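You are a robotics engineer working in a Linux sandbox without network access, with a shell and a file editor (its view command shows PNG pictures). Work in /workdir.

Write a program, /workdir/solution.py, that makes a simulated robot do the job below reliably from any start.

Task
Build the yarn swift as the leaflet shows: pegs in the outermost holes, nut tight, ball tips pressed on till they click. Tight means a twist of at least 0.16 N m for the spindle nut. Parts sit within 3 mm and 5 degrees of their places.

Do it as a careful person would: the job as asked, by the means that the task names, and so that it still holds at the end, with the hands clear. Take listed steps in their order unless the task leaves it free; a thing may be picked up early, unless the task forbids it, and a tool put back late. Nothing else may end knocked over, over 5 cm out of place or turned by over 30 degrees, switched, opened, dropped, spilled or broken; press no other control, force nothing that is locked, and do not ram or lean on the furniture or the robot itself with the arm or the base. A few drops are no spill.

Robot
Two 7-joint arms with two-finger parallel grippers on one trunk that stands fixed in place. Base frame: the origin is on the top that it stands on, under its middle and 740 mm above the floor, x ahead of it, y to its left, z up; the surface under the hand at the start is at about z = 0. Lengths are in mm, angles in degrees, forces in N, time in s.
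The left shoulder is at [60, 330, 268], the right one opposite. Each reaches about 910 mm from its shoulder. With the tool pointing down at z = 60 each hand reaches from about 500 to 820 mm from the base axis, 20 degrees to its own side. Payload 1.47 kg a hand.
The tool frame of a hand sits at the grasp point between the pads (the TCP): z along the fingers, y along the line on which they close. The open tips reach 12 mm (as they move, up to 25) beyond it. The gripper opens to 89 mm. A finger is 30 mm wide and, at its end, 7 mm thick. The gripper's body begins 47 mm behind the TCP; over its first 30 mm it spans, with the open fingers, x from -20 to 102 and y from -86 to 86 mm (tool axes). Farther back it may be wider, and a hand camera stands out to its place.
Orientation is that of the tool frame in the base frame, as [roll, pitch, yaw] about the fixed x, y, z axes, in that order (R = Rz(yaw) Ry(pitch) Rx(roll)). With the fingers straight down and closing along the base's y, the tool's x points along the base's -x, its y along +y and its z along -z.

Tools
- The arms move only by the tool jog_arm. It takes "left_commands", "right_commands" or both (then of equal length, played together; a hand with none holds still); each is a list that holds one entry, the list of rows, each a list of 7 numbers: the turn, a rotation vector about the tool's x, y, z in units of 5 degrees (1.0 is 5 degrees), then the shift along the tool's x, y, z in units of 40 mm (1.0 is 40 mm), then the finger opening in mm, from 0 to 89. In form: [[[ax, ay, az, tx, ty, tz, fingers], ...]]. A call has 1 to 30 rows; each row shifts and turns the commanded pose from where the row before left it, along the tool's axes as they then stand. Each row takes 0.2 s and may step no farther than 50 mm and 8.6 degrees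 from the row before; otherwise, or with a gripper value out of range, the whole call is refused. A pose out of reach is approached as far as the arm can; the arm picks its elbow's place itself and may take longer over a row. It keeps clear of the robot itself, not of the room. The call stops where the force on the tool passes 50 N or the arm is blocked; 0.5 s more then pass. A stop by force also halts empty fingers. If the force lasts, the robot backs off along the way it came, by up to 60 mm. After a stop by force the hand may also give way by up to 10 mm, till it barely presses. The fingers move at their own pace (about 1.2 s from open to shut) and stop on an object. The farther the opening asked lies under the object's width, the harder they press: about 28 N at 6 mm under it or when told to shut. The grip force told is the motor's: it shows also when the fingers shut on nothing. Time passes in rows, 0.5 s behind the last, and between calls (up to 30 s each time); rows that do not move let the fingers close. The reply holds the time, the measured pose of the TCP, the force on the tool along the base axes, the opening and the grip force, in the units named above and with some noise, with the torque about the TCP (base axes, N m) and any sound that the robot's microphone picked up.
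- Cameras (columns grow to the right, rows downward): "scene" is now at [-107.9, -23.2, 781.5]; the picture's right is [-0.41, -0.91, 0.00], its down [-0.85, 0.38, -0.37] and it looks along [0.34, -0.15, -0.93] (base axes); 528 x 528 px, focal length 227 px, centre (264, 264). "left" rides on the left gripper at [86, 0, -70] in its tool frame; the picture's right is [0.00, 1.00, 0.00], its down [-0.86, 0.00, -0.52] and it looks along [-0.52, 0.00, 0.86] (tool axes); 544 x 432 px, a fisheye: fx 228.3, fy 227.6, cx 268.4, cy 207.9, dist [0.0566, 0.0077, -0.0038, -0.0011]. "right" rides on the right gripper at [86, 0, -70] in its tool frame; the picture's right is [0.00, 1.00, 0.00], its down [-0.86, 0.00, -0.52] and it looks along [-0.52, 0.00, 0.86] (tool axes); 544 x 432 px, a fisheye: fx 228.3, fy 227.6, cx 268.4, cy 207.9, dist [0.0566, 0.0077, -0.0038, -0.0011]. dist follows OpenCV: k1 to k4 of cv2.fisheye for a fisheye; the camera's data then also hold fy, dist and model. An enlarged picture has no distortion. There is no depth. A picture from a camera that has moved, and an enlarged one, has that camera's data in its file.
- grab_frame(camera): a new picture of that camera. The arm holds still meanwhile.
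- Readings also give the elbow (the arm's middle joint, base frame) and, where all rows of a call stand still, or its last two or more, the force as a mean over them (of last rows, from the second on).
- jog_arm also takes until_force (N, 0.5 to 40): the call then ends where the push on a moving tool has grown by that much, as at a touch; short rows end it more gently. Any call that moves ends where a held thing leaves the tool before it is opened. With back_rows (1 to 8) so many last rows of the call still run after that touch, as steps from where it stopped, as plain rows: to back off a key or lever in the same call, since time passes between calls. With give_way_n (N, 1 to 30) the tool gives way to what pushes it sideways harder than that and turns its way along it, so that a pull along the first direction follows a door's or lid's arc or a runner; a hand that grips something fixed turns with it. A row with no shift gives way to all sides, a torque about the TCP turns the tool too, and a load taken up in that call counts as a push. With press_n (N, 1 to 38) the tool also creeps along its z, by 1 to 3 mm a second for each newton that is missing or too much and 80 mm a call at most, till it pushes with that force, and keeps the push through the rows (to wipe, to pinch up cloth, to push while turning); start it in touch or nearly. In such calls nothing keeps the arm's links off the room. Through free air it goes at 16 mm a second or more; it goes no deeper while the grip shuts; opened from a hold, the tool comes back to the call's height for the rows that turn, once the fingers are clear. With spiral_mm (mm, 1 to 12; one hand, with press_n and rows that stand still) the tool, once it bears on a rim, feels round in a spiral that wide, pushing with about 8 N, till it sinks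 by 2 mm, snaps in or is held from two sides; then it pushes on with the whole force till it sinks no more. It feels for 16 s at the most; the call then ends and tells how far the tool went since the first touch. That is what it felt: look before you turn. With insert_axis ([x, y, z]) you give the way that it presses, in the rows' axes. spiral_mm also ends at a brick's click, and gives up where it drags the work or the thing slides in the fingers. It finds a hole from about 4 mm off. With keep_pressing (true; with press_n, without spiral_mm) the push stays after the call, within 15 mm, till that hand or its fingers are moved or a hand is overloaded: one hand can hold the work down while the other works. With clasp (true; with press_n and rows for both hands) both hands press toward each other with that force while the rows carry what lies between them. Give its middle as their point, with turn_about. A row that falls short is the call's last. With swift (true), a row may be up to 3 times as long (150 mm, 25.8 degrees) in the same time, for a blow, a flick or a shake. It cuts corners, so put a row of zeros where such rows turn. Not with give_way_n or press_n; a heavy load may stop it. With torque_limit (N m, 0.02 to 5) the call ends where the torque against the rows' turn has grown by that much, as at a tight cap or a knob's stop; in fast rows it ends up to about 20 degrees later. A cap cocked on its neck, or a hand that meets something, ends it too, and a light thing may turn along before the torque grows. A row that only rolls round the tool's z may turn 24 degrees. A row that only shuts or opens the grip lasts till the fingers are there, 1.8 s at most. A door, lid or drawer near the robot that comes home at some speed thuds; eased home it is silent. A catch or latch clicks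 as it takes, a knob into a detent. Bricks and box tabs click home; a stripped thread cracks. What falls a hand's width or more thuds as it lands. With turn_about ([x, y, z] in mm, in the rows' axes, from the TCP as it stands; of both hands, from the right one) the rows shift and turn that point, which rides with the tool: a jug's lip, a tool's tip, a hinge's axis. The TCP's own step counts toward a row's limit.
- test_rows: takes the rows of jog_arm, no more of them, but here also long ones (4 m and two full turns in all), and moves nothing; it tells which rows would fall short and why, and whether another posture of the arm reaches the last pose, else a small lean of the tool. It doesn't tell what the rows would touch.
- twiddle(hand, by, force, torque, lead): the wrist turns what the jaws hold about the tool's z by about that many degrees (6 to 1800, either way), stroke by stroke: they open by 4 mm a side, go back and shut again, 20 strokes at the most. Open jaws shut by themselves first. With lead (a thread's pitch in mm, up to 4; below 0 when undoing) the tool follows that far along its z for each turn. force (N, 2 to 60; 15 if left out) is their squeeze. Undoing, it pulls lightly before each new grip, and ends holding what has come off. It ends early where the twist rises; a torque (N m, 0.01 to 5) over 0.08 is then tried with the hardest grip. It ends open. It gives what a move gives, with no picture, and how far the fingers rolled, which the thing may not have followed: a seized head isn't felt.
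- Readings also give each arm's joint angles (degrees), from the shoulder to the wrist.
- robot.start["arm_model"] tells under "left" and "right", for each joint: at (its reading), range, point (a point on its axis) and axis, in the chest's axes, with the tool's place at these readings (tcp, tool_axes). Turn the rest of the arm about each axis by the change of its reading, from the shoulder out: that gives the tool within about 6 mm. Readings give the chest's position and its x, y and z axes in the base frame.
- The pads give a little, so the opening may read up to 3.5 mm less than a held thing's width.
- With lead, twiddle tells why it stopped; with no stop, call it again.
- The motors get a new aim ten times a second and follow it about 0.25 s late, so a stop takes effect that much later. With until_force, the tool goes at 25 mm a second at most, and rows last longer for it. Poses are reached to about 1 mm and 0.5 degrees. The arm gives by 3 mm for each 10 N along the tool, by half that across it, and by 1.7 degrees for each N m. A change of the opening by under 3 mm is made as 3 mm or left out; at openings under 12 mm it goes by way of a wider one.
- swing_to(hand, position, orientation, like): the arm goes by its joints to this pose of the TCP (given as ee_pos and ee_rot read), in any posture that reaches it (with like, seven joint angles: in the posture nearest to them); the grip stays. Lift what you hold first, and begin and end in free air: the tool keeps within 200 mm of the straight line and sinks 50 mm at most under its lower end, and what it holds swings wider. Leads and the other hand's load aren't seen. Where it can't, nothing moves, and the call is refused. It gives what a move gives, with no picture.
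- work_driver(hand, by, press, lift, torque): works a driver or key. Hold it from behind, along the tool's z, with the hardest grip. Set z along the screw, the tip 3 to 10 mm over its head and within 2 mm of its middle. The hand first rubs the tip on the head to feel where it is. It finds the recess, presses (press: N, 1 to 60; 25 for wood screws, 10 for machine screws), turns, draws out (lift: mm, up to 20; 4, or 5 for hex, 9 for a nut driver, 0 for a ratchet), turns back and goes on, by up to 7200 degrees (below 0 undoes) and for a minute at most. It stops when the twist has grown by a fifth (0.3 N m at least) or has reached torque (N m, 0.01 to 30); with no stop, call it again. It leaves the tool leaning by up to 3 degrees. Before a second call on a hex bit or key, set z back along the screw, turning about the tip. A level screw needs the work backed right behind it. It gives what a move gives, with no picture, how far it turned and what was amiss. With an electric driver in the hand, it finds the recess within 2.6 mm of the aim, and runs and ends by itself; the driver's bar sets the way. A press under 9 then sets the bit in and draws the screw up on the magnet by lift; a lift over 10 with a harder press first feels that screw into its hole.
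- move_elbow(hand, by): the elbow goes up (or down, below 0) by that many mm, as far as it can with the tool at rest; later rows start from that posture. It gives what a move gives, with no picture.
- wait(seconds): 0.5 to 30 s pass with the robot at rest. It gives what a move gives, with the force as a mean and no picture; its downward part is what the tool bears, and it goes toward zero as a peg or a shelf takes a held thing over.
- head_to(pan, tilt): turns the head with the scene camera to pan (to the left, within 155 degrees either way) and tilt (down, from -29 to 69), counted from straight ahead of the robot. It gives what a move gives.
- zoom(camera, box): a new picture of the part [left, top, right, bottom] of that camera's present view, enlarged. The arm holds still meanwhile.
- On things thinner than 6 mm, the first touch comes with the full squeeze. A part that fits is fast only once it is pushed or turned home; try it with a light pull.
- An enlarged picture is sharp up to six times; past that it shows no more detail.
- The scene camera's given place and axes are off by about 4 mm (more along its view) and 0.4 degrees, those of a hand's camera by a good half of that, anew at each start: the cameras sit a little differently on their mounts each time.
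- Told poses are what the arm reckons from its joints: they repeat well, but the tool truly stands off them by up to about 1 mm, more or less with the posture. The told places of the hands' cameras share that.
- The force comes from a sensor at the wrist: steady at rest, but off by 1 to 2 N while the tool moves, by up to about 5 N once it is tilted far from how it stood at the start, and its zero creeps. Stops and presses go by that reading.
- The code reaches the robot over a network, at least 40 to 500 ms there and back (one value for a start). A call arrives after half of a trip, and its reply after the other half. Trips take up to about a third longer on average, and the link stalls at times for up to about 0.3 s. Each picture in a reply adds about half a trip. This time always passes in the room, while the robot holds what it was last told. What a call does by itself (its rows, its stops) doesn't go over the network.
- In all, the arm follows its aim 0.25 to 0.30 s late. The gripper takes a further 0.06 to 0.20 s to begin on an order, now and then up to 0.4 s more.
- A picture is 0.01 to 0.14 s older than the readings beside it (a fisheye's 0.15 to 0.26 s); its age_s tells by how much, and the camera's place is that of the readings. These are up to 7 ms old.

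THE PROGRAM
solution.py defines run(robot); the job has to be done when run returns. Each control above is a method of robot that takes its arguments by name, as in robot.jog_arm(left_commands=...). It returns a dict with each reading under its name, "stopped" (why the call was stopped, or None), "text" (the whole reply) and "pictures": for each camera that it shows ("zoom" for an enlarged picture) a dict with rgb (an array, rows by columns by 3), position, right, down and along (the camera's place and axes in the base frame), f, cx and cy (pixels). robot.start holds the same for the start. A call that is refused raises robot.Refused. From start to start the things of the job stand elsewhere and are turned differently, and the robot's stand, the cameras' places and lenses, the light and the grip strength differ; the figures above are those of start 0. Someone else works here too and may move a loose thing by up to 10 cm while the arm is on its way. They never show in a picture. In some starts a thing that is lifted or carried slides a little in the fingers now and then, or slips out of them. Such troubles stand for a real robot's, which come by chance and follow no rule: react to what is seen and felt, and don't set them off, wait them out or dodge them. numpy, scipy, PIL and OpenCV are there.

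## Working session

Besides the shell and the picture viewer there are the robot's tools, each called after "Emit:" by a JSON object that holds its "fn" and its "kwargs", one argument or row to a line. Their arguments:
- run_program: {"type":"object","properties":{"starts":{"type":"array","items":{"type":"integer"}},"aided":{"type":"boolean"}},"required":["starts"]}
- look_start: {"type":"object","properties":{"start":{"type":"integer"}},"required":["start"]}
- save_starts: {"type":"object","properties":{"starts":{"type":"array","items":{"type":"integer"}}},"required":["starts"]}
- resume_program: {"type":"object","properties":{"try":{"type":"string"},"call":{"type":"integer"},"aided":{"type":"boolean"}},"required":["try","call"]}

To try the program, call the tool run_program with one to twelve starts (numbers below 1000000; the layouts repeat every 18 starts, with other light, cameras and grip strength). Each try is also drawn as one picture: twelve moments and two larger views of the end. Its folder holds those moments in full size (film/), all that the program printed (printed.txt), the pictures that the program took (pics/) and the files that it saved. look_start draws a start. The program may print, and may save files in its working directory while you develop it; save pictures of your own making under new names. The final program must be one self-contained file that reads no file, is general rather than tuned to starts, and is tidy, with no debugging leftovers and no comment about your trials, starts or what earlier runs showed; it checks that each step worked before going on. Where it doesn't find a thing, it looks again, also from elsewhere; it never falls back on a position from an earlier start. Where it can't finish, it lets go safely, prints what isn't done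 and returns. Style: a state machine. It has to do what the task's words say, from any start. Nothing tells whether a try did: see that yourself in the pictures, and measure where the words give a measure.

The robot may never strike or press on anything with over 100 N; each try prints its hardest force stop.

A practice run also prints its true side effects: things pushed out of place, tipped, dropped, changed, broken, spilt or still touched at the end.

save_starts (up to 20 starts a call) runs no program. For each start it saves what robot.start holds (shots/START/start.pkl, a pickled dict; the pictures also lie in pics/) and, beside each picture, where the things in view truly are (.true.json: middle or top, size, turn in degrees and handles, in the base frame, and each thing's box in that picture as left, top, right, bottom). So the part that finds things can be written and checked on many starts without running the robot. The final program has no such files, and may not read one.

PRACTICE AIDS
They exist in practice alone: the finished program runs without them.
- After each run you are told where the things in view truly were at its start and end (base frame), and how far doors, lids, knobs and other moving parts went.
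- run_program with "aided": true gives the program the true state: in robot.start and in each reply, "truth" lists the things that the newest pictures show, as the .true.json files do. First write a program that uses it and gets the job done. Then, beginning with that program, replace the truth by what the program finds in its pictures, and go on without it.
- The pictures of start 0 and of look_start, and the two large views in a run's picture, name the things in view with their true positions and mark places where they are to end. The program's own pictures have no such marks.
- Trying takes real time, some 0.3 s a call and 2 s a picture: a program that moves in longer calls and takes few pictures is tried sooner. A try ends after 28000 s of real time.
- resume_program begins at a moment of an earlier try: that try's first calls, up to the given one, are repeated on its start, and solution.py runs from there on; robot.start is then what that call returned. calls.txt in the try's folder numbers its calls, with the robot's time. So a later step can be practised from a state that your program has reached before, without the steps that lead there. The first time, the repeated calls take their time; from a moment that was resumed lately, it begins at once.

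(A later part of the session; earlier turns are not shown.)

```bash
cd /workdir && cat src/30_arms.py src/40_room.py
```

```text
# ---------------------------------------------------------------- the arms

class Chain:
    """One arm's joints, built from the model that the robot gives."""

    def __init__(self, model, chest):
        self.at = np.array(model['at'])
        self.limits = np.array(model['range'])
        self.points = np.array(model['point']) + chest
        self.axes = unit(np.array(model['axis']))
        self.tcp = np.array(model['tcp']) + chest
        self.tool = Rot.from_matrix(np.array(model['tool_axes']).T).as_matrix()
        self.shoulder = self.points[0]
        points, axes, tool = (v[0] for v in self.forward(np.zeros((1, 7))))
        self.signs = np.sign([axes[0, 2], axes[4, 2], axes[6, 2]])
        self.upper, self.fore = points[3] - points[1], points[4] - points[3]
        self.wrist = place_of(tool) - points[4]

    def forward(self, q):
        """Joint points, joint axes and tool poses for rows of joint angles."""
        turn, shift = np.tile(np.eye(3), (len(q), 1, 1)), np.zeros((len(q), 3))
        points, axes = [], []
        for j in range(7):
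            points.append(turn @ self.points[j] + shift)
            axes.append(turn @ self.axes[j])
            step = Rot.from_rotvec(np.outer(q[:, j] - self.at[j], self.axes[j]), degrees=True)
            turn = turn @ step.as_matrix()
            shift = points[-1] - turn @ self.points[j]
        return np.stack(points, 1), np.stack(axes, 1), frame(turn @ self.tcp + shift, turn @ self.tool)

    def inverse(self, poses):
        """Joint angles with the elbow upright for tool poses, and which of them are in reach."""
        poses = np.reshape(poses, (-1, 4, 4))
        z = poses[:, :3, 2]
        upper, fore = norm(self.upper), norm(self.fore)
        hub = place_of(poses) - self.wrist[2] * z - self.shoulder
        out = unit(hub * [1, 1, 0])
        side = unit(out - z * dot(out, z)[:, None])
        for _ in range(8):
            wrist = hub + self.wrist[0] * side
            ahead, span = np.sign(dot(wrist, out)), np.maximum(norm(wrist), 1.)
            azimuth = heading_of(wrist * ahead[:, None])
            rise = np.arctan2(norm(wrist[:, :2]) * ahead, wrist[:, 2])
            a, b = (np.arccos(np.clip((m * m + span ** 2 - n * n) / (2 * m * span), -1, 1))
                    for m, n in ((upper, fore), (fore, upper)))
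            pitch = rise + b - math.atan2(self.fore[0], self.fore[2])
            axis = flat(azimuth) * np.sin(pitch)[:, None] + UP * np.cos(pitch)[:, None]
            normal = flat(azimuth + 90)
            hinge = np.cross(axis, z)
            hinge = unit(hinge * np.sign(dot(hinge, normal))[:, None] + 1e-3 * normal)
            before, side = side, unit(np.cross(z, hinge))

        def angle(start, end, about):
            return np.degrees(np.arctan2(dot(np.cross(start, end), about), dot(start, end)))

        shoulder = np.degrees(rise - a - math.atan2(self.upper[0], self.upper[2]))
        q = np.stack([azimuth * self.signs[0], shoulder, 0 * azimuth, np.degrees(pitch) - shoulder,
                      angle(normal, hinge, axis) * self.signs[1], angle(axis, z, hinge),
                      angle(side, poses[:, :3, 0], z) * self.signs[2]], 1)
        ok = (span < upper + fore - 12) & (span > 90) & (norm(side - before) < .01)
        ok &= np.all((q > self.limits[:, 0] + 4) & (q < self.limits[:, 1] - 4), 1)
        return q, ok


SHUT_TIP = 24.3


def tip_reach(opening):
    """How far the fingertips stand beyond the TCP."""
    return float(np.interp(opening, (22, 32, 45, 60, 75, 89), (25, 24.7, 23.5, 20.9, 17, 12)))


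class Hand:
    """An arm with its gripper and camera. aim is the pose that the motors were last given."""

    def __init__(self, robot, name, readings):
        self.robot, self.name, self.readings = robot, name, readings
        self.chain = Chain(robot.start['arm_model'][name], np.array(robot.start['chest position']))
        lens = robot.start['pictures'][name]
        self.eye = inv(self.pose) @ Picture(lens).told
        self.lens = np.array([[lens['f'], 0, lens['cx']], [0, lens['fy'], lens['cy']], [0, 0, 1]])
        self.distortion, self.picture_size = np.array(lens['dist'], float), lens['rgb'].shape[1::-1]
        self.mount = np.eye(4)
        self.aim, self.opening, self.trail = self.pose, min(self.width, 89.), []
        self.load, self.load_pose, self.clicked = None, None, False

    def reading(self, what):
        return np.array(self.readings[f'{self.name}_{what}'], float)

    @property
    def pose(self):
        return frame(self.reading('ee_pos'), Rot.from_euler('xyz', self.reading('ee_rot'), degrees=True).as_matrix())

    @property
    def joints(self):
        return self.reading('joint angles')

    @property
    def width(self):
        return float(self.reading('width'))

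    @property
    def thrust(self):
        """How hard the hand presses down."""
        return float(self.reading('contact_force')[2])

    @property
    def holding(self):
        return self.load is not None and self.width > 3 and self.reading('finger_force') > 10

    def call(self, control, **arguments):
        try:
            reply = getattr(self.robot, control)(**arguments)
        except self.robot.Refused as refusal:
            raise Trouble(f'{control} was refused: {refusal}') from refusal
        self.readings.update({key: value for key, value in reply.items() if key != 'pictures'})
        heard = reply['text'].partition('heard:')[2]
        self.clicked |= 'snap' in heard or 'click' in heard
        return reply

    def jog(self, poses, **options):
        """One row to each of the poses. Tells why the call stopped early, if it did."""
        rows = [[*(turn_between(a, b) / 5), *(place_of(inv(a) @ b) / 40), self.opening]
                for a, b in zip([self.aim, *poses], poses)]
        stopped = self.call('jog_arm', **{f'{self.name}_commands': [np.array(rows).tolist()]}, **options)['stopped']
        if 'press_n' in options:
            self.aim = self.pose
        elif stopped:
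            way = unit(place_of(poses[-1]) - place_of(self.aim))
            self.aim = shifted(self.aim, way * dot(way, place_of(self.pose) - place_of(self.aim)))
        else:
            self.aim = poses[-1]
        if norm(place_of(self.aim) - place_of(self.pose)) > 8 + .6 * norm(self.reading('contact_force')):
            self.aim = self.pose
            return stopped or 'fell short'
        return stopped

    def glide(self, goal, step=30., **options):
        """Moves in a straight line, by step mm a row. Tells why it stopped early, if it did."""
        count = math.ceil(max(norm(place_of(goal) - place_of(self.aim)) / step,
                              norm(turn_between(self.aim, goal)) / min(step / 2, 7), 1e-3))
        poses = [between(self.aim, goal, (k + 1) / count) for k in range(count)]
        for first in range(0, count, 30):
            stopped = self.jog(poses[first:first + 30], **options)
            if stopped:
                return stopped
        return None

    def move(self, goal, step=30., **options):
        stopped = self.glide(goal, step, **options)
        if stopped:
            raise Trouble(f'the {self.name} hand was stopped: {stopped}')

    def home_in(self, goal, tolerance=.35):
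        """Comes down on a pose, again and again with the miss taken out, as the joints have play."""
        aim = goal
        for _ in range(3):
            self.move(raised(aim, 8))
            self.jog([raised(aim, 4), aim])
            miss = place_of(goal) - place_of(self.pose)
            if norm(miss[:2]) < tolerance:
                break
            aim = shifted(aim, .7 * miss)

    def swing(self, goal, joints):
        """Goes by the joints to a pose. Where the robot won't swing, the tool is led along the same way."""
        angles = Rot.from_matrix(goal[:3, :3]).as_euler('xyz', degrees=True)
        try:
            stopped = self.call('swing_to', hand=self.name, position=place_of(goal).tolist(),
                                orientation=angles.tolist(), like=joints.tolist())['stopped']
        except Trouble:
            way = np.linspace(self.joints, joints, 2 + int(abs(joints - self.joints).max() / 10))
            for pose in [*self.chain.forward(way)[2][1:-1], goal]:
                self.move(pose)
            return
        self.aim = self.pose if stopped else goal
        if stopped:
            raise Trouble(f'the {self.name} arm was stopped: {stopped}')

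    def set_fingers(self, opening):
        self.opening = float(np.clip(opening, 0, 89))
        for _ in range(3):
            before = self.width
            self.jog([self.aim] * 2)
            if abs(self.width - self.opening) < 2 or abs(self.width - before) < .5 or self.reading('finger_force') > 15:
                break

    def look(self, point, radius):
        """An enlarged picture of what lies within radius of a point."""
        local = carry(inv(self.pose @ self.eye), point)
        middle = cv2.fisheye.distortPoints(local[None, None, :2] / max(local[2], 1.), self.lens, self.distortion)[0, 0]
        half = int(np.clip(self.lens[0, 0] * radius / norm(local), 36, 140))
        corner = np.clip(middle - half, 0, np.array(self.picture_size) - 2 * half).astype(int)
        return self.zoom([*corner.tolist(), *(corner + 2 * half).tolist()])

    def zoom(self, box):
        data = self.call('zoom', camera=self.name, box=box)['pictures']['zoom']
        return Picture(data, self.mount, (self.pose, self.width, tip_reach(self.width)))


def tipping(hub, point, angle):
    """How the cross moves when it tips on its spindle, down on the side of a point."""
    out = unit((point - hub) * [1, 1, 0])
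    return frame(hub + 10 * out) @ nudge([0, 0, 0, *(np.cross(UP, out) * angle)]) @ frame(-hub - 10 * out)


class Push:
    """A push at the end of an arm. The cross tips on its spindle under it, so the hand follows that arc.

    seat is the tool's pose with the part home and the cross level; height tells how far the part is from home.
    """
    PLAY, SLACK, GIVE = 4.3, .7, .11

    def __init__(self, hand, hub, seat, height):
        self.hand, self.hub, self.seat = hand, hub, seat
        self.rest, self.lead = hand.thrust, UP * height
        self.follow([self.tipped(shifted(seat, self.lead), angle) for angle in np.linspace(0, self.PLAY, 10)])

    def tipped(self, pose, angle):
        return tipping(self.hub, place_of(self.seat), angle) @ pose

    def follow(self, poses):
        stopped = self.hand.jog(poses)
        if stopped:
            raise Trouble(f'the push was stopped: {stopped}')
        self.force = self.hand.thrust - self.rest
        self.angle = self.PLAY + self.SLACK + self.GIVE * self.force
        *self.drift, self.height = place_of(self.tipped(self.hand.pose, -self.angle)) - place_of(self.seat)

    def press(self, force, lowest):
        """Goes deeper till the part clicks, the force is reached or the height is down to lowest."""
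        while not self.hand.clicked and self.force < force and self.height > lowest:
            by = np.clip(.6 * (force - self.force), 1, 2.5)
            self.lead = self.lead - [*(.4 * np.array(self.drift)), by]
            self.follow([self.tipped(shifted(self.seat, self.lead + UP * left), self.angle) for left in (by / 2, 0)])

    def rock(self, radius):
        """Circles about the line of the push, to free a part that has tilted or caught on an edge."""
        leads = [*(self.lead + radius * flat(np.arange(0, 361, 45))), self.lead]
        self.follow([self.tipped(shifted(self.seat, lead), self.angle) for lead in leads])

    def ease_off(self):
        """Takes the force off and lets the cross come back level."""
        slack, shares = UP * self.height, np.linspace(1, 0, 12)
        leads = slack + np.outer(np.maximum(2 * shares - 1, 0), self.lead - slack)
        self.hand.jog([self.tipped(shifted(self.seat, lead), self.angle * s) for lead, s in zip(leads, shares)])


# ---------------------------------------------------------------- keeping clear of things

# A box about a pose; radius rounds its upright edges outward and pad all of them.
Obstacle = namedtuple('Obstacle', 'pose half radius pad', defaults=(0., 0.))
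TABLE_FAR, WALL_GAP = 750., 85.
# Nearer than this to the other arm, or to a shoulder's column, the robot may refuse a move.
ARM_GAP, COLUMN_GAP = 64., 16.
LEAFLET_SLANT, LEAFLET_LEAN = 305., 30.


def post(x, y, radius, bottom, top):
    return Obstacle(frame((x, y, (bottom + top) / 2)), (0, 0, (top - bottom) / 2), radius)


MAST = [post(0, 0, 52, 0, 98), Obstacle(nudge([-72, 0, 450, 0, -4.6, 0]), (0, 0, 380), 34.)]


def obstacles_of(name, pose):
    kind = KINDS[name]
    if name == 'leaflet':
        sheet = pose @ nudge([0, 0, 0, -LEAFLET_LEAN, 0, 0]) @ frame((0, 0, LEAFLET_SLANT / 2))
        return [Obstacle(sheet, (kind.length / 2, 2, LEAFLET_SLANT / 2)),
                Obstacle(pose @ frame((0, 230, kind.top / 2)), (kind.length / 2, 80, kind.top / 2))]
    middle, half = pose @ frame((0, 0, (kind.bottom + kind.top) / 2)), (kind.top - kind.bottom) / 2
    if not kind.length:
        return [Obstacle(middle, (0, 0, half), kind.width / 2)]
    found = [Obstacle(middle, (kind.length / 2, kind.width / 2, half))]
    if name == 'base':
        found.append(Obstacle(pose @ frame((0, 0, SPINDLE_TOP / 2)), (0, 0, SPINDLE_TOP / 2), 4.))
    return found


def gaps(obstacles, balls):
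    """The least distance between the obstacles and each row of balls (x, y, z, radius)."""
    centres = balls[..., :3].reshape(-1, 3).T
    least = np.full(centres.shape[1], 999.)
    for o in obstacles:
        x, y, z = abs(o.pose[:3, :3].T @ (centres - place_of(o.pose)[:, None])) - np.reshape(o.half, (3, 1))
        side = np.sqrt(np.maximum(x, 0) ** 2 + np.maximum(y, 0) ** 2) + np.minimum(np.maximum(x, y), 0) - o.radius
        gap = np.sqrt(np.maximum(side, 0) ** 2 + np.maximum(z, 0) ** 2) + np.minimum(np.maximum(side, z), 0)
        least = np.minimum(least, gap - o.pad)
    return (least.reshape(balls.shape[:-1]) - balls[..., 3]).min(-1)


def placed(poses, balls):
    """Balls given in a frame, at each of that frame's poses."""
    centres = balls[:, :3] @ np.swapaxes(poses[..., :3, :3], -1, -2) + place_of(poses)[..., None, :]
    return np.concatenate([centres, np.broadcast_to(balls[:, 3:], centres.shape[:-1] + (1,))], -1)


def part_balls(name):
    kind = KINDS[name]
    if kind.length:
        end = (kind.length - kind.width) / 2 + 4
        return np.array([(x, 0, kind.top / 2, kind.width / 2) for x in np.linspace(-end, end, int(end / 10))])
    heights = np.arange(kind.bottom + 7, kind.top, 14) if name == 'peg' else [kind.top / 2]
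    return np.array([(0, 0, z, kind.width / 2) for z in heights])


def gripper_balls(opening):
    pad, tip, knuckle = opening / 2, tip_reach(opening), 33 + .43 * opening
    half = [(x, pad + 3.5, tip - 4, 4) for x in (-11, 0, 11)]
    half += [(x, pad + 6, tip - back, 6.5) for x in (-9, 9) for back in (15, 27)]
    half += [(0, pad + 16, -14, 15), (0, knuckle, -34, 16), (0, 28, -64, 20), (0, 16, -112, 34), (-34, 8, -92, 20)]
    middle = [(0, 0, -66, 19), (50, 0, -80, 18), (86, 0, -72, 20), (0, 0, -160, 44)]
    return np.array(half + [(x, -y, z, r) for x, y, z, r in half] + middle)


def arm_balls(chain, q):
    """Balls along the upper arm and along the rest of the arm, and the tool's poses."""
    points, axes, tool = chain.forward(q)
    shoulder, top, elbow, wrist, hub = (points[:, j] for j in (1, 2, 3, 4, 6))
    fore = unit(axes[:, 4] * np.sign(dot(axes[:, 4], wrist - elbow))[:, None])

    def stack(*balls):
        return np.stack([np.c_[centre, np.full(len(q), radius)] for centre, radius in balls], 1)

    upper = stack((shoulder, 68), *((shoulder + (top - shoulder) * share, 62) for share in (.25, .5, .75)))
    rest = stack((elbow, 80), *((wrist - fore * back, 56) for back in (280, 210, 140, 70)), (wrist, 60),
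                 (hub, 44), (hub - tool[:, :3, 2] * 50, 48), (hub - tool[:, :3, 2] * 97, 56))
    return upper, rest, tool


def shortest_way(chain, nodes, clearance, margin):
    """The joint angles on the way from the first node to the second; near these two it may pass closer than margin."""
    allowed = np.minimum(clearance(nodes) - 3, margin)
    cost = norm((nodes[:, None] - nodes) * [1, 1, 1, .7, .3, .3, .3]) + 25
    clear = set()
    while True:
        before = dijkstra(cost, indices=0, return_predecessors=True)[1]
        if before[1] < 0:
            return None
        path = [1]
        while path[0]:
            path.insert(0, before[path[0]])
        for a, b in set(zip(path, path[1:])) - clear:
            line = np.linspace(nodes[a], nodes[b], 6 + int(abs(nodes[b] - nodes[a]).max() / 2))
            gone = np.r_[0, np.cumsum(norm(np.diff(place_of(chain.forward(line)[2]), axis=0)))] * margin / 250
            needed = np.minimum(allowed[a] + gone, allowed[b] + gone[-1] - gone)
            if np.any(clearance(line) < np.minimum(needed, margin)):
                cost[a, b] = cost[b, a] = 0
                break
            clear.add((a, b))
        else:
            return nodes[path[1:]]


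class Room:
    """What stands where, and ways for the arms between it."""
    MARGIN = 25.

    def __init__(self, hands, table_sides):
        self.hands, self.table_sides, self.leeway = hands, table_sides, 0.
        self.parts = [Part(name) for name in KIT]

    def named(self, *names):
        return [part for part in self.parts if part.name in names]

    def missing(self):
        return [part for part in self.parts if part.pose is None]

    def shapes(self, parts):
        return [o for part in parts if part.pose is not None for o in obstacles_of(part.name, part.pose)]

    def take_stock(self, pictures):
        """Looks for the missing parts in pictures from high up.

        Where these show the whole table, dim signs count for a part that was seen before.
        """
        seen, robot = {}, MAST + self.columns()
        for part in self.missing():
            if part in self.racked():
                continue
            patches = [part.kind.patch] + ['tipped base'] * bool(part.name == 'base' and part.misses)
            if patches[0] not in seen:
                seen[patches[0]] = [(s, place_of(picture.pose)) for picture, patch in product(pictures, patches)
                                    for s in sight(picture, patch)]
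            taken = robot + self.shapes(other for other in self.parts if other not in self.racked())
            tall = robot + self.shapes(other for other in self.parts if other.name == 'leaflet'
                                       or other.kind.patch == patches[0] and (other.fitted or other.name == 'peg'))
            free = [s._replace(score=s.score - .12 * sum(norm(place_of(s.pose - miss)) < 15 for miss in part.misses))
                    for s, eye in seen[patches[0]] if gaps(taken, np.array([[*place_of(s.pose)[:2], 3, 6]])) > 0
                    and gaps(tall, np.linspace([*place_of(s.pose), 6], [*eye, 6], 60)) > 0]
            best = max(free, key=lambda s: s.score, default=None)
            if best and best.score > (DIM if part.misses and len(pictures) > 1 else 1):
                part.find(best.pose)
                self.fill_rack()

    def racked(self):
        """The pegs that have not left the rack."""
        return [peg for peg in self.named('peg') if not (peg.fitted or peg.misses)]

    def fill_rack(self):
        rack, = self.named('rack')
        for peg, x in zip(self.named('peg'), RACK_PLACES):
            if rack.pose is not None and peg in self.racked():
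                peg.pose = rack.pose @ frame((x, 0, rack.kind.top))

    def walls(self):
        return [Obstacle(frame((0, self.table_sides[0] - WALL_GAP - 500, 0)), (2000, 500, 2000)),
                Obstacle(frame((TABLE_FAR + WALL_GAP + 500, 0, 0)), (500, 2000, 2000))]

    def columns(self):
        return [post(*hand.chain.shoulder[:2], 64, 0, 290) for hand in self.hands]

    def obstacles(self, hand, without=()):
        """Everything that a hand's arm has to keep clear of, but the table."""
        found = self.walls() + MAST + [column._replace(pad=COLUMN_GAP - self.leeway) for column in self.columns()]
        for other in self.hands:
            if other is not hand:
                upper, rest, tool = arm_balls(other.chain, other.joints[None])
                balls = np.vstack([upper[0], rest[0], placed(tool[0], gripper_balls(other.opening)[-8:])])
                found += [Obstacle(frame(ball[:3]), (0, 0, 0), 0., ball[3] + ARM_GAP - self.leeway) for ball in balls]
        return found + self.shapes(part for part in self.parts if part is not hand.load and part not in without)

    def clearance(self, hand, q, obstacles, tool_balls):
        """How far the arm, with these balls at its tool, keeps from the obstacles and from itself."""
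        upper, rest, tool = arm_balls(hand.chain, q)
        carried = placed(tool, tool_balls)
        apart = norm(carried[:, :, None, :3] - upper[:, None, :, :3]) - carried[:, :, None, 3] - upper[:, None, :, 3]
        return np.minimum.reduce([gaps(obstacles, np.hstack([rest, carried])), apart.min((1, 2)),
                                  gaps(self.walls(), upper) + self.MARGIN])

    def route(self, hand, start, goal, obstacles, tool_balls):
        """Joint angles to swing through, one after the other, from start to goal; or None."""
        obstacles = obstacles + [Obstacle(frame((0, 0, -500)), (2000, 2000, 500))]
        ends = hand.chain.forward(np.stack([start, goal]))[2]
        vias = [raised(end, by) for end in ends for by in (40, 90, 150, 220)]
        vias += [shifted(end, (by, 0, by / 2)) for end in ends for by in (70, 150)]
        foot = hand.chain.shoulder * [1, 1, 0]
        for share in (0, .5, 1):
            pose = hand.chain.forward((start + (goal - start) * share)[None])[2][0]
            out = unit(place_of(pose) * [1, 1, 0] - foot)
            vias += [frame(foot + out * radius + UP * z, pose[:3, :3])
                     for radius in (240, 340, 440) for z in (200, 290, 380)]
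        q, ok = hand.chain.inverse(np.array(vias))
        q = np.vstack([q[ok], *hand.trail])

        def clearance(joints):
            return self.clearance(hand, joints, obstacles, tool_balls)

        for margin in (self.MARGIN, self.MARGIN / 3):
            path = shortest_way(hand.chain, np.vstack([start, goal, q[clearance(q) > margin]]), clearance, margin)
            if path is not None:
                return path
        return None

    def travel(self, hand, goal):
        """Swings a hand, with what it holds, to a pose in free air."""
        q, ok = hand.chain.inverse(goal)
        balls = gripper_balls(hand.width)
        if hand.load:
            balls = np.vstack([balls, placed(hand.load_pose, part_balls(hand.load.name))])
        path = self.route(hand, hand.joints, q[0], self.obstacles(hand), balls) if ok[0] else None
        if path is None:
            raise Trouble(f'the {hand.name} hand has no free way to {place_of(goal).round()}')
        stops, hand.trail = [], [hand.joints, *path]
        for a, b in zip(hand.trail, path):
            count = 1 + int(abs(b - a)[0] / 75)
            stops += [a + (b - a) * (k + 1) / count for k in range(count)]
        for joints in stops[:-1]:
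            hand.swing(hand.chain.forward(joints[None])[2][0], joints)
        hand.swing(goal, stops[-1])
```

```bash
cd /workdir && cat src/50_plan.py
```

```text
# ---------------------------------------------------------------- planning

HOVER, FINGER_PLAY, FINGER_HALF = 70., 14., 15.
ARM_LEVEL = 70.
QUARTERS = (0, 90, 180, 270)
LOWER_ARM, UPPER_ARM, NUT = 4, 5, 7

# A step of the leaflet: the part, the step whose part carries it, and its place on that part.
Step = namedtuple('Step', 'name on place')
STEPS = [
    Step('base', None, np.eye(4)),
    Step('foot', 0, upright((0, 0, 0), 90)),
    Step('spacer', 0, frame((0, 0, 22))),
    Step('washer', 0, frame((0, 0, 62))),
    Step('lower arm', 0, frame((0, 0, ARM_LEVEL))),
    Step('upper arm', LOWER_ARM, upright((0, 0, 0), 90)),
    Step('washer', 0, frame((0, 0, ARM_LEVEL + 18))),
    Step('nut', 0, frame((0, 0, ARM_LEVEL + 28))),
    *(Step('peg', arm, upright(flat(yaw) * PEG_RADIUS + UP * 18, yaw))
      for arm in (LOWER_ARM, UPPER_ARM) for yaw in (0, 180)),
    *(Step('ball', peg, frame((0, 0, PEG_SHOULDER))) for peg in range(8, 12)),
]

# How a part is taken: the width between the fingers, how low their tips may go, and the choices
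# of lean, of the place along a bar and of the camera's heading.
Grip = namedtuple('Grip', 'width floor leans offsets headings', defaults=((0,), (0,)))
GRIPS = {
    'base': Grip(8.2, 58, (0, 15, 28), (0,), range(0, 180, 15)),
    'foot': Grip(40, 2.5, (0, 12), (68,)),
    'lower arm': Grip(34, 2, (0, 12, -12), (44, 70), (180, 0)),
    'upper arm': Grip(34, 2, (0, 12, -12), (44, 70), (180, 0)),
    'spacer': Grip(38, 27, (0, 12, -12)),
    'washer': Grip(32, 1, (0, 7, -7)),
    'nut': Grip(30.5, 3, (0,)),
    'peg': Grip(14, 45, (0, 15, -15, 30)),
    'ball': Grip(27.8, 1.5, (0, 12, -12)),
}
# Leans, and holds off the pads' middle, that only serve to fetch a small part out of a tight corner.
STEEP_LEANS, EDGE_OFFSETS = (12, 20, 27, 33, -20, -27, -35, -45), (0, 9, -9)
# The hand can lean this far either way at the table, so it rights a fallen part by up to their difference.
LEAST_LEAN, MOST_LEAN = -62, 33
FALLEN_LEANS = (LEAST_LEAN, -45, -20, 0, 20, MOST_LEAN)
FALLEN_OFFSETS = {'base': (34, 60), 'peg': (6, -24, 34), 'ball': (-2,)}

# A push fit: the heights over its seat at which a part meets its mate, gets tight, stays on by itself
# and is handed over to the fingertips; the steps of force that lead it in, and the most that the fingers' hold bears.
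PushFit = namedtuple('PushFit', 'meets tight stays enough forces firm')
PUSH_FITS = {'peg': PushFit(PEG_STEM, 12.5, 10.5, 4, (7, 11, 14), 14),
             'ball': PushFit(PEG_TOP - PEG_SHOULDER, 9.5, 8, 4.5, (3.5, 5, 6.5), 10)}
PUSH_TILT = 7.

# hold is the tool's pose in the part's frame; pick and put are the tool's poses in the room.
Move = namedtuple('Move', 'score hand part width hold pick put')


def grips_of(part, cornered):
    """The grips to try on a part; more of them if it lies where the usual ones don't reach it."""
    grip = GRIPS[part.name]
    if part.fallen:
        offsets = FALLEN_OFFSETS.get(part.name, (0,))
        grip = Grip(44 if part.name == 'spacer' else grip.width, 1.5, FALLEN_LEANS, offsets, (180, 0))
        return [grip if cornered else grip._replace(offsets=offsets[:1], headings=(180,))]
    if cornered and not part.kind.length:
        return [grip._replace(leans=STEEP_LEANS), grip._replace(leans=(0, 7, -7), offsets=EDGE_OFFSETS)]
    return [grip]


def holds_of(part, grip):
    """Tool poses in a part's frame, each with its drawback."""
    found, toll = [], .06 if part.fallen else 12 / max(*grip.leans, 1)
    for lean, offset, heading in product(grip.leans, grip.offsets, grip.headings):
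        # The fingers' lower corner stands so near that their slanting edge meets the part low down.
        side, a = math.copysign(1, lean), math.radians(abs(lean))
        beside = min(FINGER_HALF * math.cos(a), min(part.kind.top / 4, 4) / max(math.tan(a), .01))
        corner = downward((offset, 0, grip.floor) + flat(heading) * side * beside, heading, lean)
        found.append((inv(part.rest) @ corner @ frame((-side * FINGER_HALF, 0, -tip_reach(grip.width))),
                      abs(lean) * toll + abs(offset - grip.offsets[0]) / 3))
    return found


def spins(name, pose):
    """A part's pose at each heading that will do as well."""
    turns = upright((0, 0, 0), np.arange(0., 360, 180 if KINDS[name].length else 15))
    return frame(place_of(pose), turns[:, :3, :3] @ pose[:3, :3])


def alike(part):
    """The poses in which a part would lie just as it does."""
    return spins(part.name, part.pose) if abs(part.pose[2, 2]) > .99 else part.pose[None]


def needs_righting(part):
    return part.fallen and part.name not in ('base', 'peg')


def next_poses(part, target):
    """Where a part may go next: to the target or, if it has to be righted first, less tilted to where it lies."""
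    if not needs_righting(part):
        return spins(part.name, target)
    now = round(tilt_of(part.pose))
    least = now + LEAST_LEAN - MOST_LEAN
    tilt = min([rest for rest in RESTS[part.name] if least <= rest < now], default=least)
    return spins(part.name, part.ground @ resting(part.name, tilt))


def rise_over(name, target):
    """How far over its place a part is brought, so that the camera sees that place."""
    if name in PUSH_FITS or tilt_of(target) > 5 or target[2, 3] < 1 and name != 'foot':
        return 60.
    return SPINDLE_TOP - target[2, 3] + (30 if KINDS[name].length else 62 if name == 'spacer' else 42)


def ease(room, hand, stops, obstacles, opening):
    """How well a hand can work at each of some poses: a score and the joint angles.

    stops holds these poses and, alike, the others that it passes on the same errand without a change of posture.
    """
    q, ok = hand.chain.inverse(np.concatenate(stops))
    first, gap = q[:len(stops[0])], np.full(len(q), -1.)
    ok &= abs(q - np.tile(first, (len(stops), 1))).max(1) < 70
    if ok.any():
        gap[ok] = room.clearance(hand, q[ok], obstacles, gripper_balls(opening))
    score = np.minimum(gap, 20) - np.maximum(abs(q[:, 6]) - 60, 0) / 20 - np.maximum(abs(q[:, 3] - 104) - 64, 0) / 2
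    return np.where(gap > 2, score, -np.inf).reshape(len(stops), -1).min(0), first


def stops_for(room, name, puts, target):
    """The tool's poses over a part's place, on it and, where it is pushed on, with the cross tipped."""
    stops = [puts, raised(puts, rise_over(name, target))]
    if name in PUSH_FITS and target[2, 3] > ARM_LEVEL:
        hub = place_of(room.named('base')[0].pose) + UP * ARM_LEVEL
        stops.append(tipping(hub, place_of(target), PUSH_TILT) @ puts)
    return stops


def moves_for(room, hand, part, targets, cornered=False):
    """Ways for one hand to bring a part to one of the target poses, which share one place."""
    grips, target = grips_of(part, cornered), targets[0]
    obstacles, opening = room.obstacles(hand, without=[part]), grips[0].width + FINGER_PLAY
    below = [p for p in room.parts if p.fitted and norm(place_of(p.pose)[:2] - place_of(target)[:2]) < 10]
    beside = room.obstacles(hand, without=[part] + below)
    found = []
    for hold, drawback in (entry for grip in grips for entry in holds_of(part, grip)):
        picks, puts = alike(part) @ hold, targets @ hold
        if not LEAST_LEAN - 1 < math.degrees(math.atan2(-puts[0, 2, 0], -puts[0, 2, 2])) < MOST_LEAN + 1:
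            continue
        pick_scores, pick_q = ease(room, hand, [picks, raised(picks, HOVER)], obstacles, opening)
        if pick_scores.max() == -np.inf:
            continue
        put_scores, put_q = ease(room, hand, stops_for(room, part.name, puts, target), beside, opening)
        scores = pick_scores[:, None] + put_scores - abs(pick_q[:, None, 6] - put_q[:, 6]) / 40 - drawback
        for i, j in zip(*np.unravel_index(np.argsort(-scores, None)[:4], scores.shape)):
            if scores[i, j] > -np.inf:
                found.append(Move(scores[i, j], hand, part, grips[0].width, hold, picks[i], puts[j]))
    return found


def can_carry(room, move):
    """Whether a free way leads from where a part is lifted to where it is lowered, and to a part that has strayed."""
    hand, name, load_pose = move.hand, move.part.name, inv(move.hold)
    ends = np.stack([raised(move.pick, HOVER), raised(move.put, rise_over(name, move.put @ load_pose))])
    q, empty = hand.chain.inverse(ends)[0], gripper_balls(hand.width)
    if move.part.misses and room.route(hand, hand.joints, q[0], room.obstacles(hand), empty) is None:
        return False
    balls = np.vstack([gripper_balls(move.width), placed(load_pose, part_balls(name))])
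    obstacles = room.obstacles(hand, without=[move.part])
    return room.clearance(hand, q, obstacles, balls).min() > 1 and room.route(hand, *q, obstacles, balls) is not None


def best_of(room, moves):
    return next((move for move in sorted(moves, key=lambda move: -move.score)[:8] if can_carry(room, move)), None)


def moves_toward(room, hand, parts, target):
    return [move for part in parts for move in moves_for(room, hand, part, next_poses(part, target))]


def rank_sites(room, hand, near):
    """Poses for the base foot near a pose, by the room that they leave the swift and the hand."""
    base, = room.named('base')
    grid = lattice(np.arange(-100., 241, 10), np.arange(-200., 201, 10), np.arange(-85., 86, 5))
    sites = upright(place_of(near) + grid * [1, 1, 0], yaw_of(near) + grid[:, 2])
    fixed = room.walls() + MAST + room.columns()
    lying = fixed + room.shapes(p for p in room.parts if p is not base)
    standing = fixed + room.shapes(room.named('leaflet', 'rack'))
    standing += [post(*place_of(p.pose)[:2], 60 if p.kind.length else 30, 0, 200)
                 for p in room.named('lower arm', 'upper arm', 'washer', 'nut', 'peg', 'ball')]

    def cross(radii, z, radius):
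        return np.array([(*(flat(yaw) * r)[:2], z, radius) for yaw in QUARTERS for r in radii])

    ends = placed(sites, cross([PEG_RADIUS], 0, 0))[..., :2]
    spans = norm(ends - hand.chain.shoulder[:2])
    score = np.minimum.reduce([norm(place_of(sites)[:, :2] - hand.chain.shoulder[:2]) - 195,
                               spans.min(1) - 130, 620 - spans.max(1), ends[..., 0].min(1) - 60,
                               ends[..., 1].min(1) - room.table_sides[0], room.table_sides[1] - ends[..., 1].max(1)])
    for obstacles, balls in ((lying, cross(range(30, 140, 26), 11, 22)),
                             (standing, np.vstack([cross(range(80, 210, 25), 78, 19), cross([PEG_RADIUS], 170, 25)]))):
        open_ = score > 0
        score[open_] = np.minimum(score[open_], gaps(obstacles, placed(sites[open_], balls)))
    score = np.minimum(score, 45) - norm(grid[:, :2]) / 60 - abs(grid[:, 2]) / 40 - 999 * (score < 5)
    while score.max() > -100:
        best = score.argmax()
        yield sites[best]
        score[norm((grid - grid[best]) * [1, 1, 2]) < 35] = -999


def landings(room, worker, part, target):
    """The part as it would lie at free places from which the worker can bring it on; the handiest first."""
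    room, (right, left) = copy(room), room.table_sides
    room.parts = [other for other in room.parts if other is not part]
    taken = MAST + room.columns() + room.shapes(room.parts)
    spots = lattice(np.arange(60., 520, 30), np.arange(right + 60, left - 60, 30), [0.])
    spots = spots[gaps(taken, placed(frame(spots), np.array([(0, 0, z, 60) for z in (10, 70, 130)]))) > 0]
    spots = spots[np.argsort(norm(spots - place_of(part.pose + target) / 2))]
    for spot, turn in product(spots[:120:5], (0, 45, -45, 90) if part.fallen or part.kind.length else (0,)):
        landing = Part(part.name, upright(spot, heading_of(worker.chain.shoulder - spot) + turn) @ part.rest)
        balls = placed(landing.pose, part_balls(part.name))
        if (np.all((balls[:, 0] > 0) & (balls[:, 1] > right) & (balls[:, 1] < left)) and gaps(taken, balls) > 15
                and any(move.score > 10 for move in moves_toward(room, worker, [landing], target))):
            yield landing


def best_relay(room, worker, parts, target):
    """A move that sets one of the parts down where the worker can take it."""
    for hand, part in product(sorted(room.hands, key=lambda h: h is not worker), parts):
        for landing in islice(landings(room, worker, part, target), 12):
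            move = best_of(room, moves_for(room, hand, part, alike(landing), cornered=True))
            if move:
                return move
    return None


def rehearse(room, hand, site):
    """How many of the steps a hand can do with the base at a site."""
    room, built = copy(room), []
    room.parts = [copy(part) for part in room.parts]
    for step in STEPS:
        target = site if step.on is None else built[step.on].pose @ step.place
        spare = [part for part in room.named(step.name) if not part.fitted]
        move = best_of(room, moves_toward(room, hand, spare, target))
        part = move.part if move else spare[0]
        if not move and (part.kind.length and not part.misses or not any(landings(room, hand, part, target))):
            break
        part.pose, part.fitted = target, True
        built.append(part)
    return len(built)
```

```bash
cd /workdir && sed -n 1,330p src/60_job.py
```

```text
# ---------------------------------------------------------------- the job

TABLE_LENGTH = 1400.
SURVEY_BOX, SURVEY_LEVEL = [130, 0, 410, 245], 430.
# Sets of places to look down from: x, and the distances from the table's right edge.
VIEWS = ((310, (260, 710, 1160)), (250, (170, 520, 870, 1220)), (380, (330, 620, 910, 1200)))
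ARM_END = [Block(-60, 20, 33.6, -18, 0), Bore(0, 0, 5.05)]
PEG_END = [Drum(80, 7, PEG_SHOULDER, 7, 'top'), *STUD]
SEEN, FAINT = .45, .3
NUT_PITCH, NUT_TWIST = 1.25, .23
# Where to try a part that catches on an edge: along the fingers and across them.
SIDESTEPS = ((0, 0), (1.3, 0), (-1.3, 0), (0, 1.3), (0, -1.3), (2.4, 0), (-2.4, 0))
# For each step: how many troubles, and how many choices of a move, are borne.
TROUBLES, CHOICES = 10, 16


class Job:
    """The state machine. Each state is a method that returns the next one."""

    def __init__(self, robot):
        readings = {key: value for key, value in robot.start.items() if key != 'pictures'}
        self.hands = [Hand(robot, name, readings) for name in ('left', 'right')]
        self.room = Room(self.hands, table_sides([Picture(robot.start['pictures']['scene'])]))
        self.built, self.parked = [], set()
        self.worker = self.site = self.part = self.move = self.target = None
        self.hand, self.free_level = self.hands[0], 0.
        self.aside = self.offered = self.home = False
        self.surveys = self.troubles = self.choices = self.catches = 0

    @property
    def step(self):
        return STEPS[len(self.built)]

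    @property
    def next_plan(self):
        """The state that plans anew; the base's site is open till the base stands on it."""
        return self.choose if self.built else self.plan_site

    # -- moving

    def park(self, hand):
        if hand.name in self.parked:
            return
        foot = hand.chain.shoulder * [1, 1, 0]
        for azimuth in np.sign(foot[1]) * np.array([60, 30, 0]):
            pose = downward(foot + flat(azimuth) * 250 + UP * 560, azimuth)
            if self.room.clearance(hand, hand.chain.inverse(pose)[0], self.room.walls(), gripper_balls(89))[0] > 25:
                break
        self.room.travel(hand, pose)
        self.parked.add(hand.name)

    def park_others(self, hand):
        for other in self.hands:
            if other is not hand:
                self.park(other)

    def send(self, hand, pose):
        """Brings a hand to a pose in free air, with the other one out of the way."""
        self.park_others(hand)
        self.parked.discard(hand.name)
        self.hand, self.free_level = hand, 0.
        self.room.travel(hand, pose)
        self.free_level = pose[2, 3]

    def aim_at(self, target):
        self.move = self.move._replace(put=target @ inv(self.target) @ self.move.put)
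        self.target = target

    def seat_pose(self):
        """The tool's pose with the held part in its place."""
        return self.move.put @ inv(self.move.hold) @ inv(self.hand.load_pose)

    def close_on_part(self):
        self.hand.set_fingers(0)
        if abs(self.hand.width + 1.5 - self.move.width) > 3.5:
            raise Trouble(f'the fingers did not close on the {self.part.name}')

    def let_go(self):
        """Opens the fingers and rises to where the camera sees the part."""
        hand, part = self.hand, self.part
        if hand.load:
            level = upright(place_of(self.target), yaw_of(hand.pose @ hand.load_pose))
            part.pose = self.target if tilt_of(self.target) > 45 else level
        hand.set_fingers(self.move.width + 12)
        hand.load = None
        level = self.free_level if self.aside else max(self.target[2, 3] + part.kind.top, SPINDLE_TOP) + 50
        hand.move(raised(hand.aim, level - hand.pose[2, 3]), 15)

    def rise(self):
        """Takes the hand back up to the free air from which it came down."""
        self.hand.glide(raised(self.hand.aim, max(self.free_level - self.hand.pose[2, 3], 0)), 6)

    def touch_down(self, goal, step=1., force=3.):
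        """Lowers the hand till it touches. Tells how far over the goal that was, or None."""
        hand = self.hand
        stopped = hand.glide(raised(hand.aim, goal[2, 3] - 4 - hand.pose[2, 3]), step, until_force=force)
        return hand.pose[2, 3] - goal[2, 3] if stopped else None

    def enter(self, rim, depth):
        """Leads the held part in by depth from the tool pose at which it meets the spindle."""
        hand, self.offered = self.hand, True
        hand.home_in(raised(rim, 4))
        if self.touch_down(raised(rim, 4 - depth), 1., 8) is not None:
            hand.jog([hand.aim] * 2, press_n=8, spiral_mm=5, insert_axis=(-UP @ hand.aim[:3, :3]).tolist())
        if hand.pose[2, 3] > rim[2, 3] - depth + 2 or not hand.holding:
            raise Trouble(f'the {self.part.name} did not go over the spindle')

    def start_push(self, seat, rim, free):
        """Leads the hand from over the rim to the height at which the fit gets tight, and takes up the cross's play."""
        self.hand.home_in(raised(seat, rim + 3))
        self.hand.move(raised(self.hand.aim, free - rim - 3), 1)
        return Push(self.hand, place_of(self.built[LOWER_ARM].pose), seat, free)

    # -- measuring

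    def look_down(self, x, y):
        """A wide picture of the table from high over a place."""
        self.send(min(self.hands, key=lambda h: abs(h.chain.shoulder[1] - y)), downward((x, y, SURVEY_LEVEL), 0))
        return self.hand.zoom(SURVEY_BOX)

    def measure(self, part):
        """Measures a part that lies under the hand. One that went missing may have fallen over."""
        kind, strayed = part.kind, bool(part.misses) and part.name in RESTS
        middle = carry(part.pose, UP * (50 if part.name == 'base' else kind.top / 2))
        radius = 70 if kind.length else max(kind.width, kind.top * .8) / 2 + 20
        picture = self.hand.look(middle, radius * (1.4 if strayed else 1))
        if strayed:
            found = fit_rest(picture, part)
            if found.support > SEEN:
                part.pose = found.pose
            elif part.fallen:
                raise Trouble(f'the {part.name} is not where it was seen')
        if not part.fallen:
            self.measure_upright(part, picture)

    def measure_upright(self, part, picture):
        """Measures a part that rests as it should. A bar may turn out to be its twin."""
        kind, name = part.kind, part.name

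        def fitted(as_name):
            return fit([picture], KINDS[as_name].solids, part.pose,
                       (8, 8, 3, 0, 0, 3) if kind.length else (8, 8, 0, 0, 0, 0), (15, 15, 0))

        if kind.length:
            notched, plain = TWINS[kind.patch]
            sign = SPINDLE if notched == 'base' else [Notch(kind.width / 2 + 1.8, kind.width, kind.top)]
            name = notched if shows(picture, sign, fitted(notched).pose) > FAINT else plain
        found = fitted(name)
        centre = SPINDLE if name == 'base' else KINDS[name].solids[-1:]
        if found.support < SEEN or kind.length and shows(picture, centre, found.pose) < SEEN:
            raise Trouble(f'the {part.name} is not where it was seen')
        if name != part.name:
            twin, = self.room.named(name)
            if twin.fitted:
                raise Trouble(f'the {part.name} is not recognised')
            twin.name, part.name = part.name, name
        shift = place_of(found.pose - part.pose) * [1, 1, 0]
        if name == 'peg':
            rack, = self.room.named('rack')
            rack.pose = shifted(rack.pose, shift)
            self.room.fill_rack()
        else:
            part.pose = frame(place_of(part.pose) + shift, found.pose[:3, :3])

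    def measure_load(self, carried):
        """Measures where the fingers have taken their part or, once it was carried, how far it has slid in them."""
        hand = self.hand
        part, pose = hand.load, hand.pose @ hand.load_pose
        kind, long = part.kind, part.kind.length > 0 or part.name == 'peg'
        reach = 45 if kind.length else max(kind.width, kind.top * .7) / 2 + 22
        pictures = [hand.look(carry(pose, UP * kind.top * .6), reach)]
        if kind.length:
            pictures.append(hand.look(carry(pose, (kind.length / 4 + 40, 0, kind.top)), 60))
        if carried:
            pads = frame(carry(inv(hand.load_pose), UP * 15))
            found = fit(pictures, kind.solids, pose, (0, .4, 3, 0, 2 * long, 0), (0, 0, 9), pads)
        else:
            found = fit(pictures, kind.solids, pose, (3, .4, 0, 0, 0, 0), (5, 0, 0))
        if kind.length:
            found = fit(pictures[:1], kind.solids[-1:], found.pose, (2, 1, 0, 0, 0, 0), (2, 0, 0))
        if found.support < SEEN:
            raise Trouble(f'the {part.name} is not in the fingers as it was taken')
        hand.load_pose = inv(hand.pose) @ found.pose

    def measure_seat(self):
        """Measures the spindle, hole or stud that the present part goes onto."""
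        step, carrier = self.step, self.built[self.step.on]
        if step.name == 'peg':
            pose, solids, height = carrier.pose @ step.place, ARM_END, 0
        elif step.name == 'ball':
            pose, solids, height = carrier.pose, PEG_END, PEG_TOP - 5
        else:
            pose, solids, height = self.built[0].pose, SPINDLE, SPINDLE_TOP - 4
        pictures = [self.hand.look(place_of(pose) + UP * height, 26)]
        found = fit(pictures, solids, pose, (5, 5, 0, 0, 0, 2 * (step.name == 'peg')), (13, 13, 0))
        if step.name == 'peg' and found.support > SEEN:
            found = fit(pictures, solids[1:], found.pose, (5, 5, 0, 0, 0, 0), (3, 3, 0))
        if found.support < SEEN:
            raise Trouble(f'the place for the {step.name} is not where it was')
        shift = place_of(found.pose - pose)
        target = shifted(carrier.pose @ step.place, shift)
        if step.name in PUSH_FITS:
            hub = place_of(self.built[LOWER_ARM].pose)
            self.turn_cross(wrap(heading_of(place_of(found.pose) - hub) - heading_of(place_of(pose) - hub)))
        else:
            self.shift_swift(shift)
        self.aim_at(target)

    def shift_swift(self, by):
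        for part in self.built:
            part.pose = shifted(part.pose, by)

    def turn_cross(self, by):
        hub = place_of(self.built[LOWER_ARM].pose)
        for part in self.built[LOWER_ARM:]:
            part.pose = upright(hub, by) @ frame(-hub) @ part.pose

    # -- states

    def survey(self):
        """Looks down on the whole table."""
        right, (x, ys) = self.room.table_sides[0], VIEWS[self.surveys % len(VIEWS)]
        self.surveys += 1
        pictures = [self.look_down(x, right + y) for y in ys]
        right = min(right, table_sides(pictures)[0])
        self.room.table_sides = right, right + TABLE_LENGTH
        self.room.take_stock(pictures)
        for peg in self.room.named('peg'):
            if peg.pose is None:
                peg.misses.clear()
        self.room.fill_rack()
        if self.room.missing():
            raise Trouble(f'the {self.room.missing()[0].name} was not found')
        if self.worker is None:
            leaflet, = self.room.named('leaflet')
            near, far = sorted(self.room.named('base', 'foot'), key=lambda p: norm(place_of(p.pose - leaflet.pose)))
            near.name, far.name = 'base', 'foot'
        return self.next_plan

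    def search(self):
        """Looks down on the place where the hand was when a part went missing."""
        right, left = self.room.table_sides
        self.room.take_stock([self.look_down(310, np.clip(self.hand.pose[1, 3], right + 200, left - 200))])
        return self.survey if self.room.missing() else self.next_plan

    def plan_site(self):
        """Picks the hand that builds, and a place for the base that leaves room for every step."""
        base, = self.room.named('base')
        first = [*base.misses, base.pose][0]
        self.worker = min(self.hands, key=lambda h: norm(h.chain.shoulder - place_of(first)))
        self.park_others(self.worker)
        most = 0
        for site in islice(rank_sites(self.room, self.worker, first), 8):
            steps = rehearse(self.room, self.worker, site)
            if steps > most:
                self.site, most = site, steps
            if most == len(STEPS):
                break
        if not most:
            raise Trouble('there is no room to build the swift')
        return self.choose

    def choose(self):
        """Picks a part for the next step and the way to take it. If need be it is first righted or set down nearer."""
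        if len(self.built) == len(STEPS):
            return self.finish
        self.choices += 1
        if self.choices > CHOICES:
            return self.give_up
        room, step, self.part = self.room, self.step, None
        self.offered = self.home = False
        target = self.site if step.on is None else self.built[step.on].pose @ step.place
        spare = [part for part in room.named(step.name) if not part.fitted]
        spare = [part for part in spare if not part.fallen] or spare
        self.park_others(self.worker)
        for room.leeway in (0., 12.):
            move = best_of(room, moves_toward(room, self.worker, spare, target))
            self.aside = not move or needs_righting(move.part)
            if not move:
                self.park(self.worker)
                move = best_relay(room, self.worker, spare, target)
            if move:
                self.part, self.move, self.target = move.part, move, move.put @ inv(move.hold) if self.aside else target
                return self.approach
        self.part = spare[self.troubles % len(spare)]
        raise Trouble(f'the {step.name} cannot be brought to its place from where it seems to lie')

    def approach(self):
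        """Measures the part from above. If it is another or lies otherwise than thought, the plan is made anew."""
        hand, part = self.move.hand, self.part
        self.send(hand, raised(self.move.pick, HOVER))
        hand.set_fingers(self.move.width + FINGER_PLAY)
        name, before = part.name, part.pose
        self.measure(part)
        turned = abs(tilt_of(part.pose) - tilt_of(before)) > 1 or norm(turn_between(before, part.pose)) > 8
        if turned or part.name != name:
            return self.next_plan
        self.move = self.move._replace(pick=part.pose @ inv(before) @ self.move.pick)
        return self.pick

    def pick(self):
        hand, part, pick = self.hand, self.part, self.move.pick
        hand.move(raised(pick, 45))
        hand.move(raised(pick, 10), 6, until_force=8)
        hand.home_in(raised(pick, 4), .6)
        hand.move(raised(hand.aim, pick[2, 3] - hand.pose[2, 3]), 2)
        self.close_on_part()
        miss = place_of(inv(hand.pose) @ pick) * [1, 0, 1]
        hand.load, hand.load_pose = part, frame(miss) @ inv(self.move.hold)
        if not (self.aside or part.fallen or part.name == 'base'):
            self.measure_load(carried=False)
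        hand.move(raised(hand.aim, 24), 4)
        hand.move(raised(hand.aim, HOVER - 24), 12)
        return self.bring

    def bring(self):
        part = self.part
        if not self.aside and self.built:
            self.aim_at(self.built[self.step.on].pose @ self.step.place)
        self.send(self.hand, raised(self.move.put, rise_over(part.name, self.target)))
        if not self.hand.holding:
            raise Trouble(f'the {part.name} has left the fingers')
        if self.aside or part.name == 'base':
            return self.set_down
        self.measure_load(carried=True)
        if not part.kind.length:
            self.measure_seat()
        return self.push_in if part.name in PUSH_FITS else self.start_nut if part.name == 'nut' else self.thread_on
```

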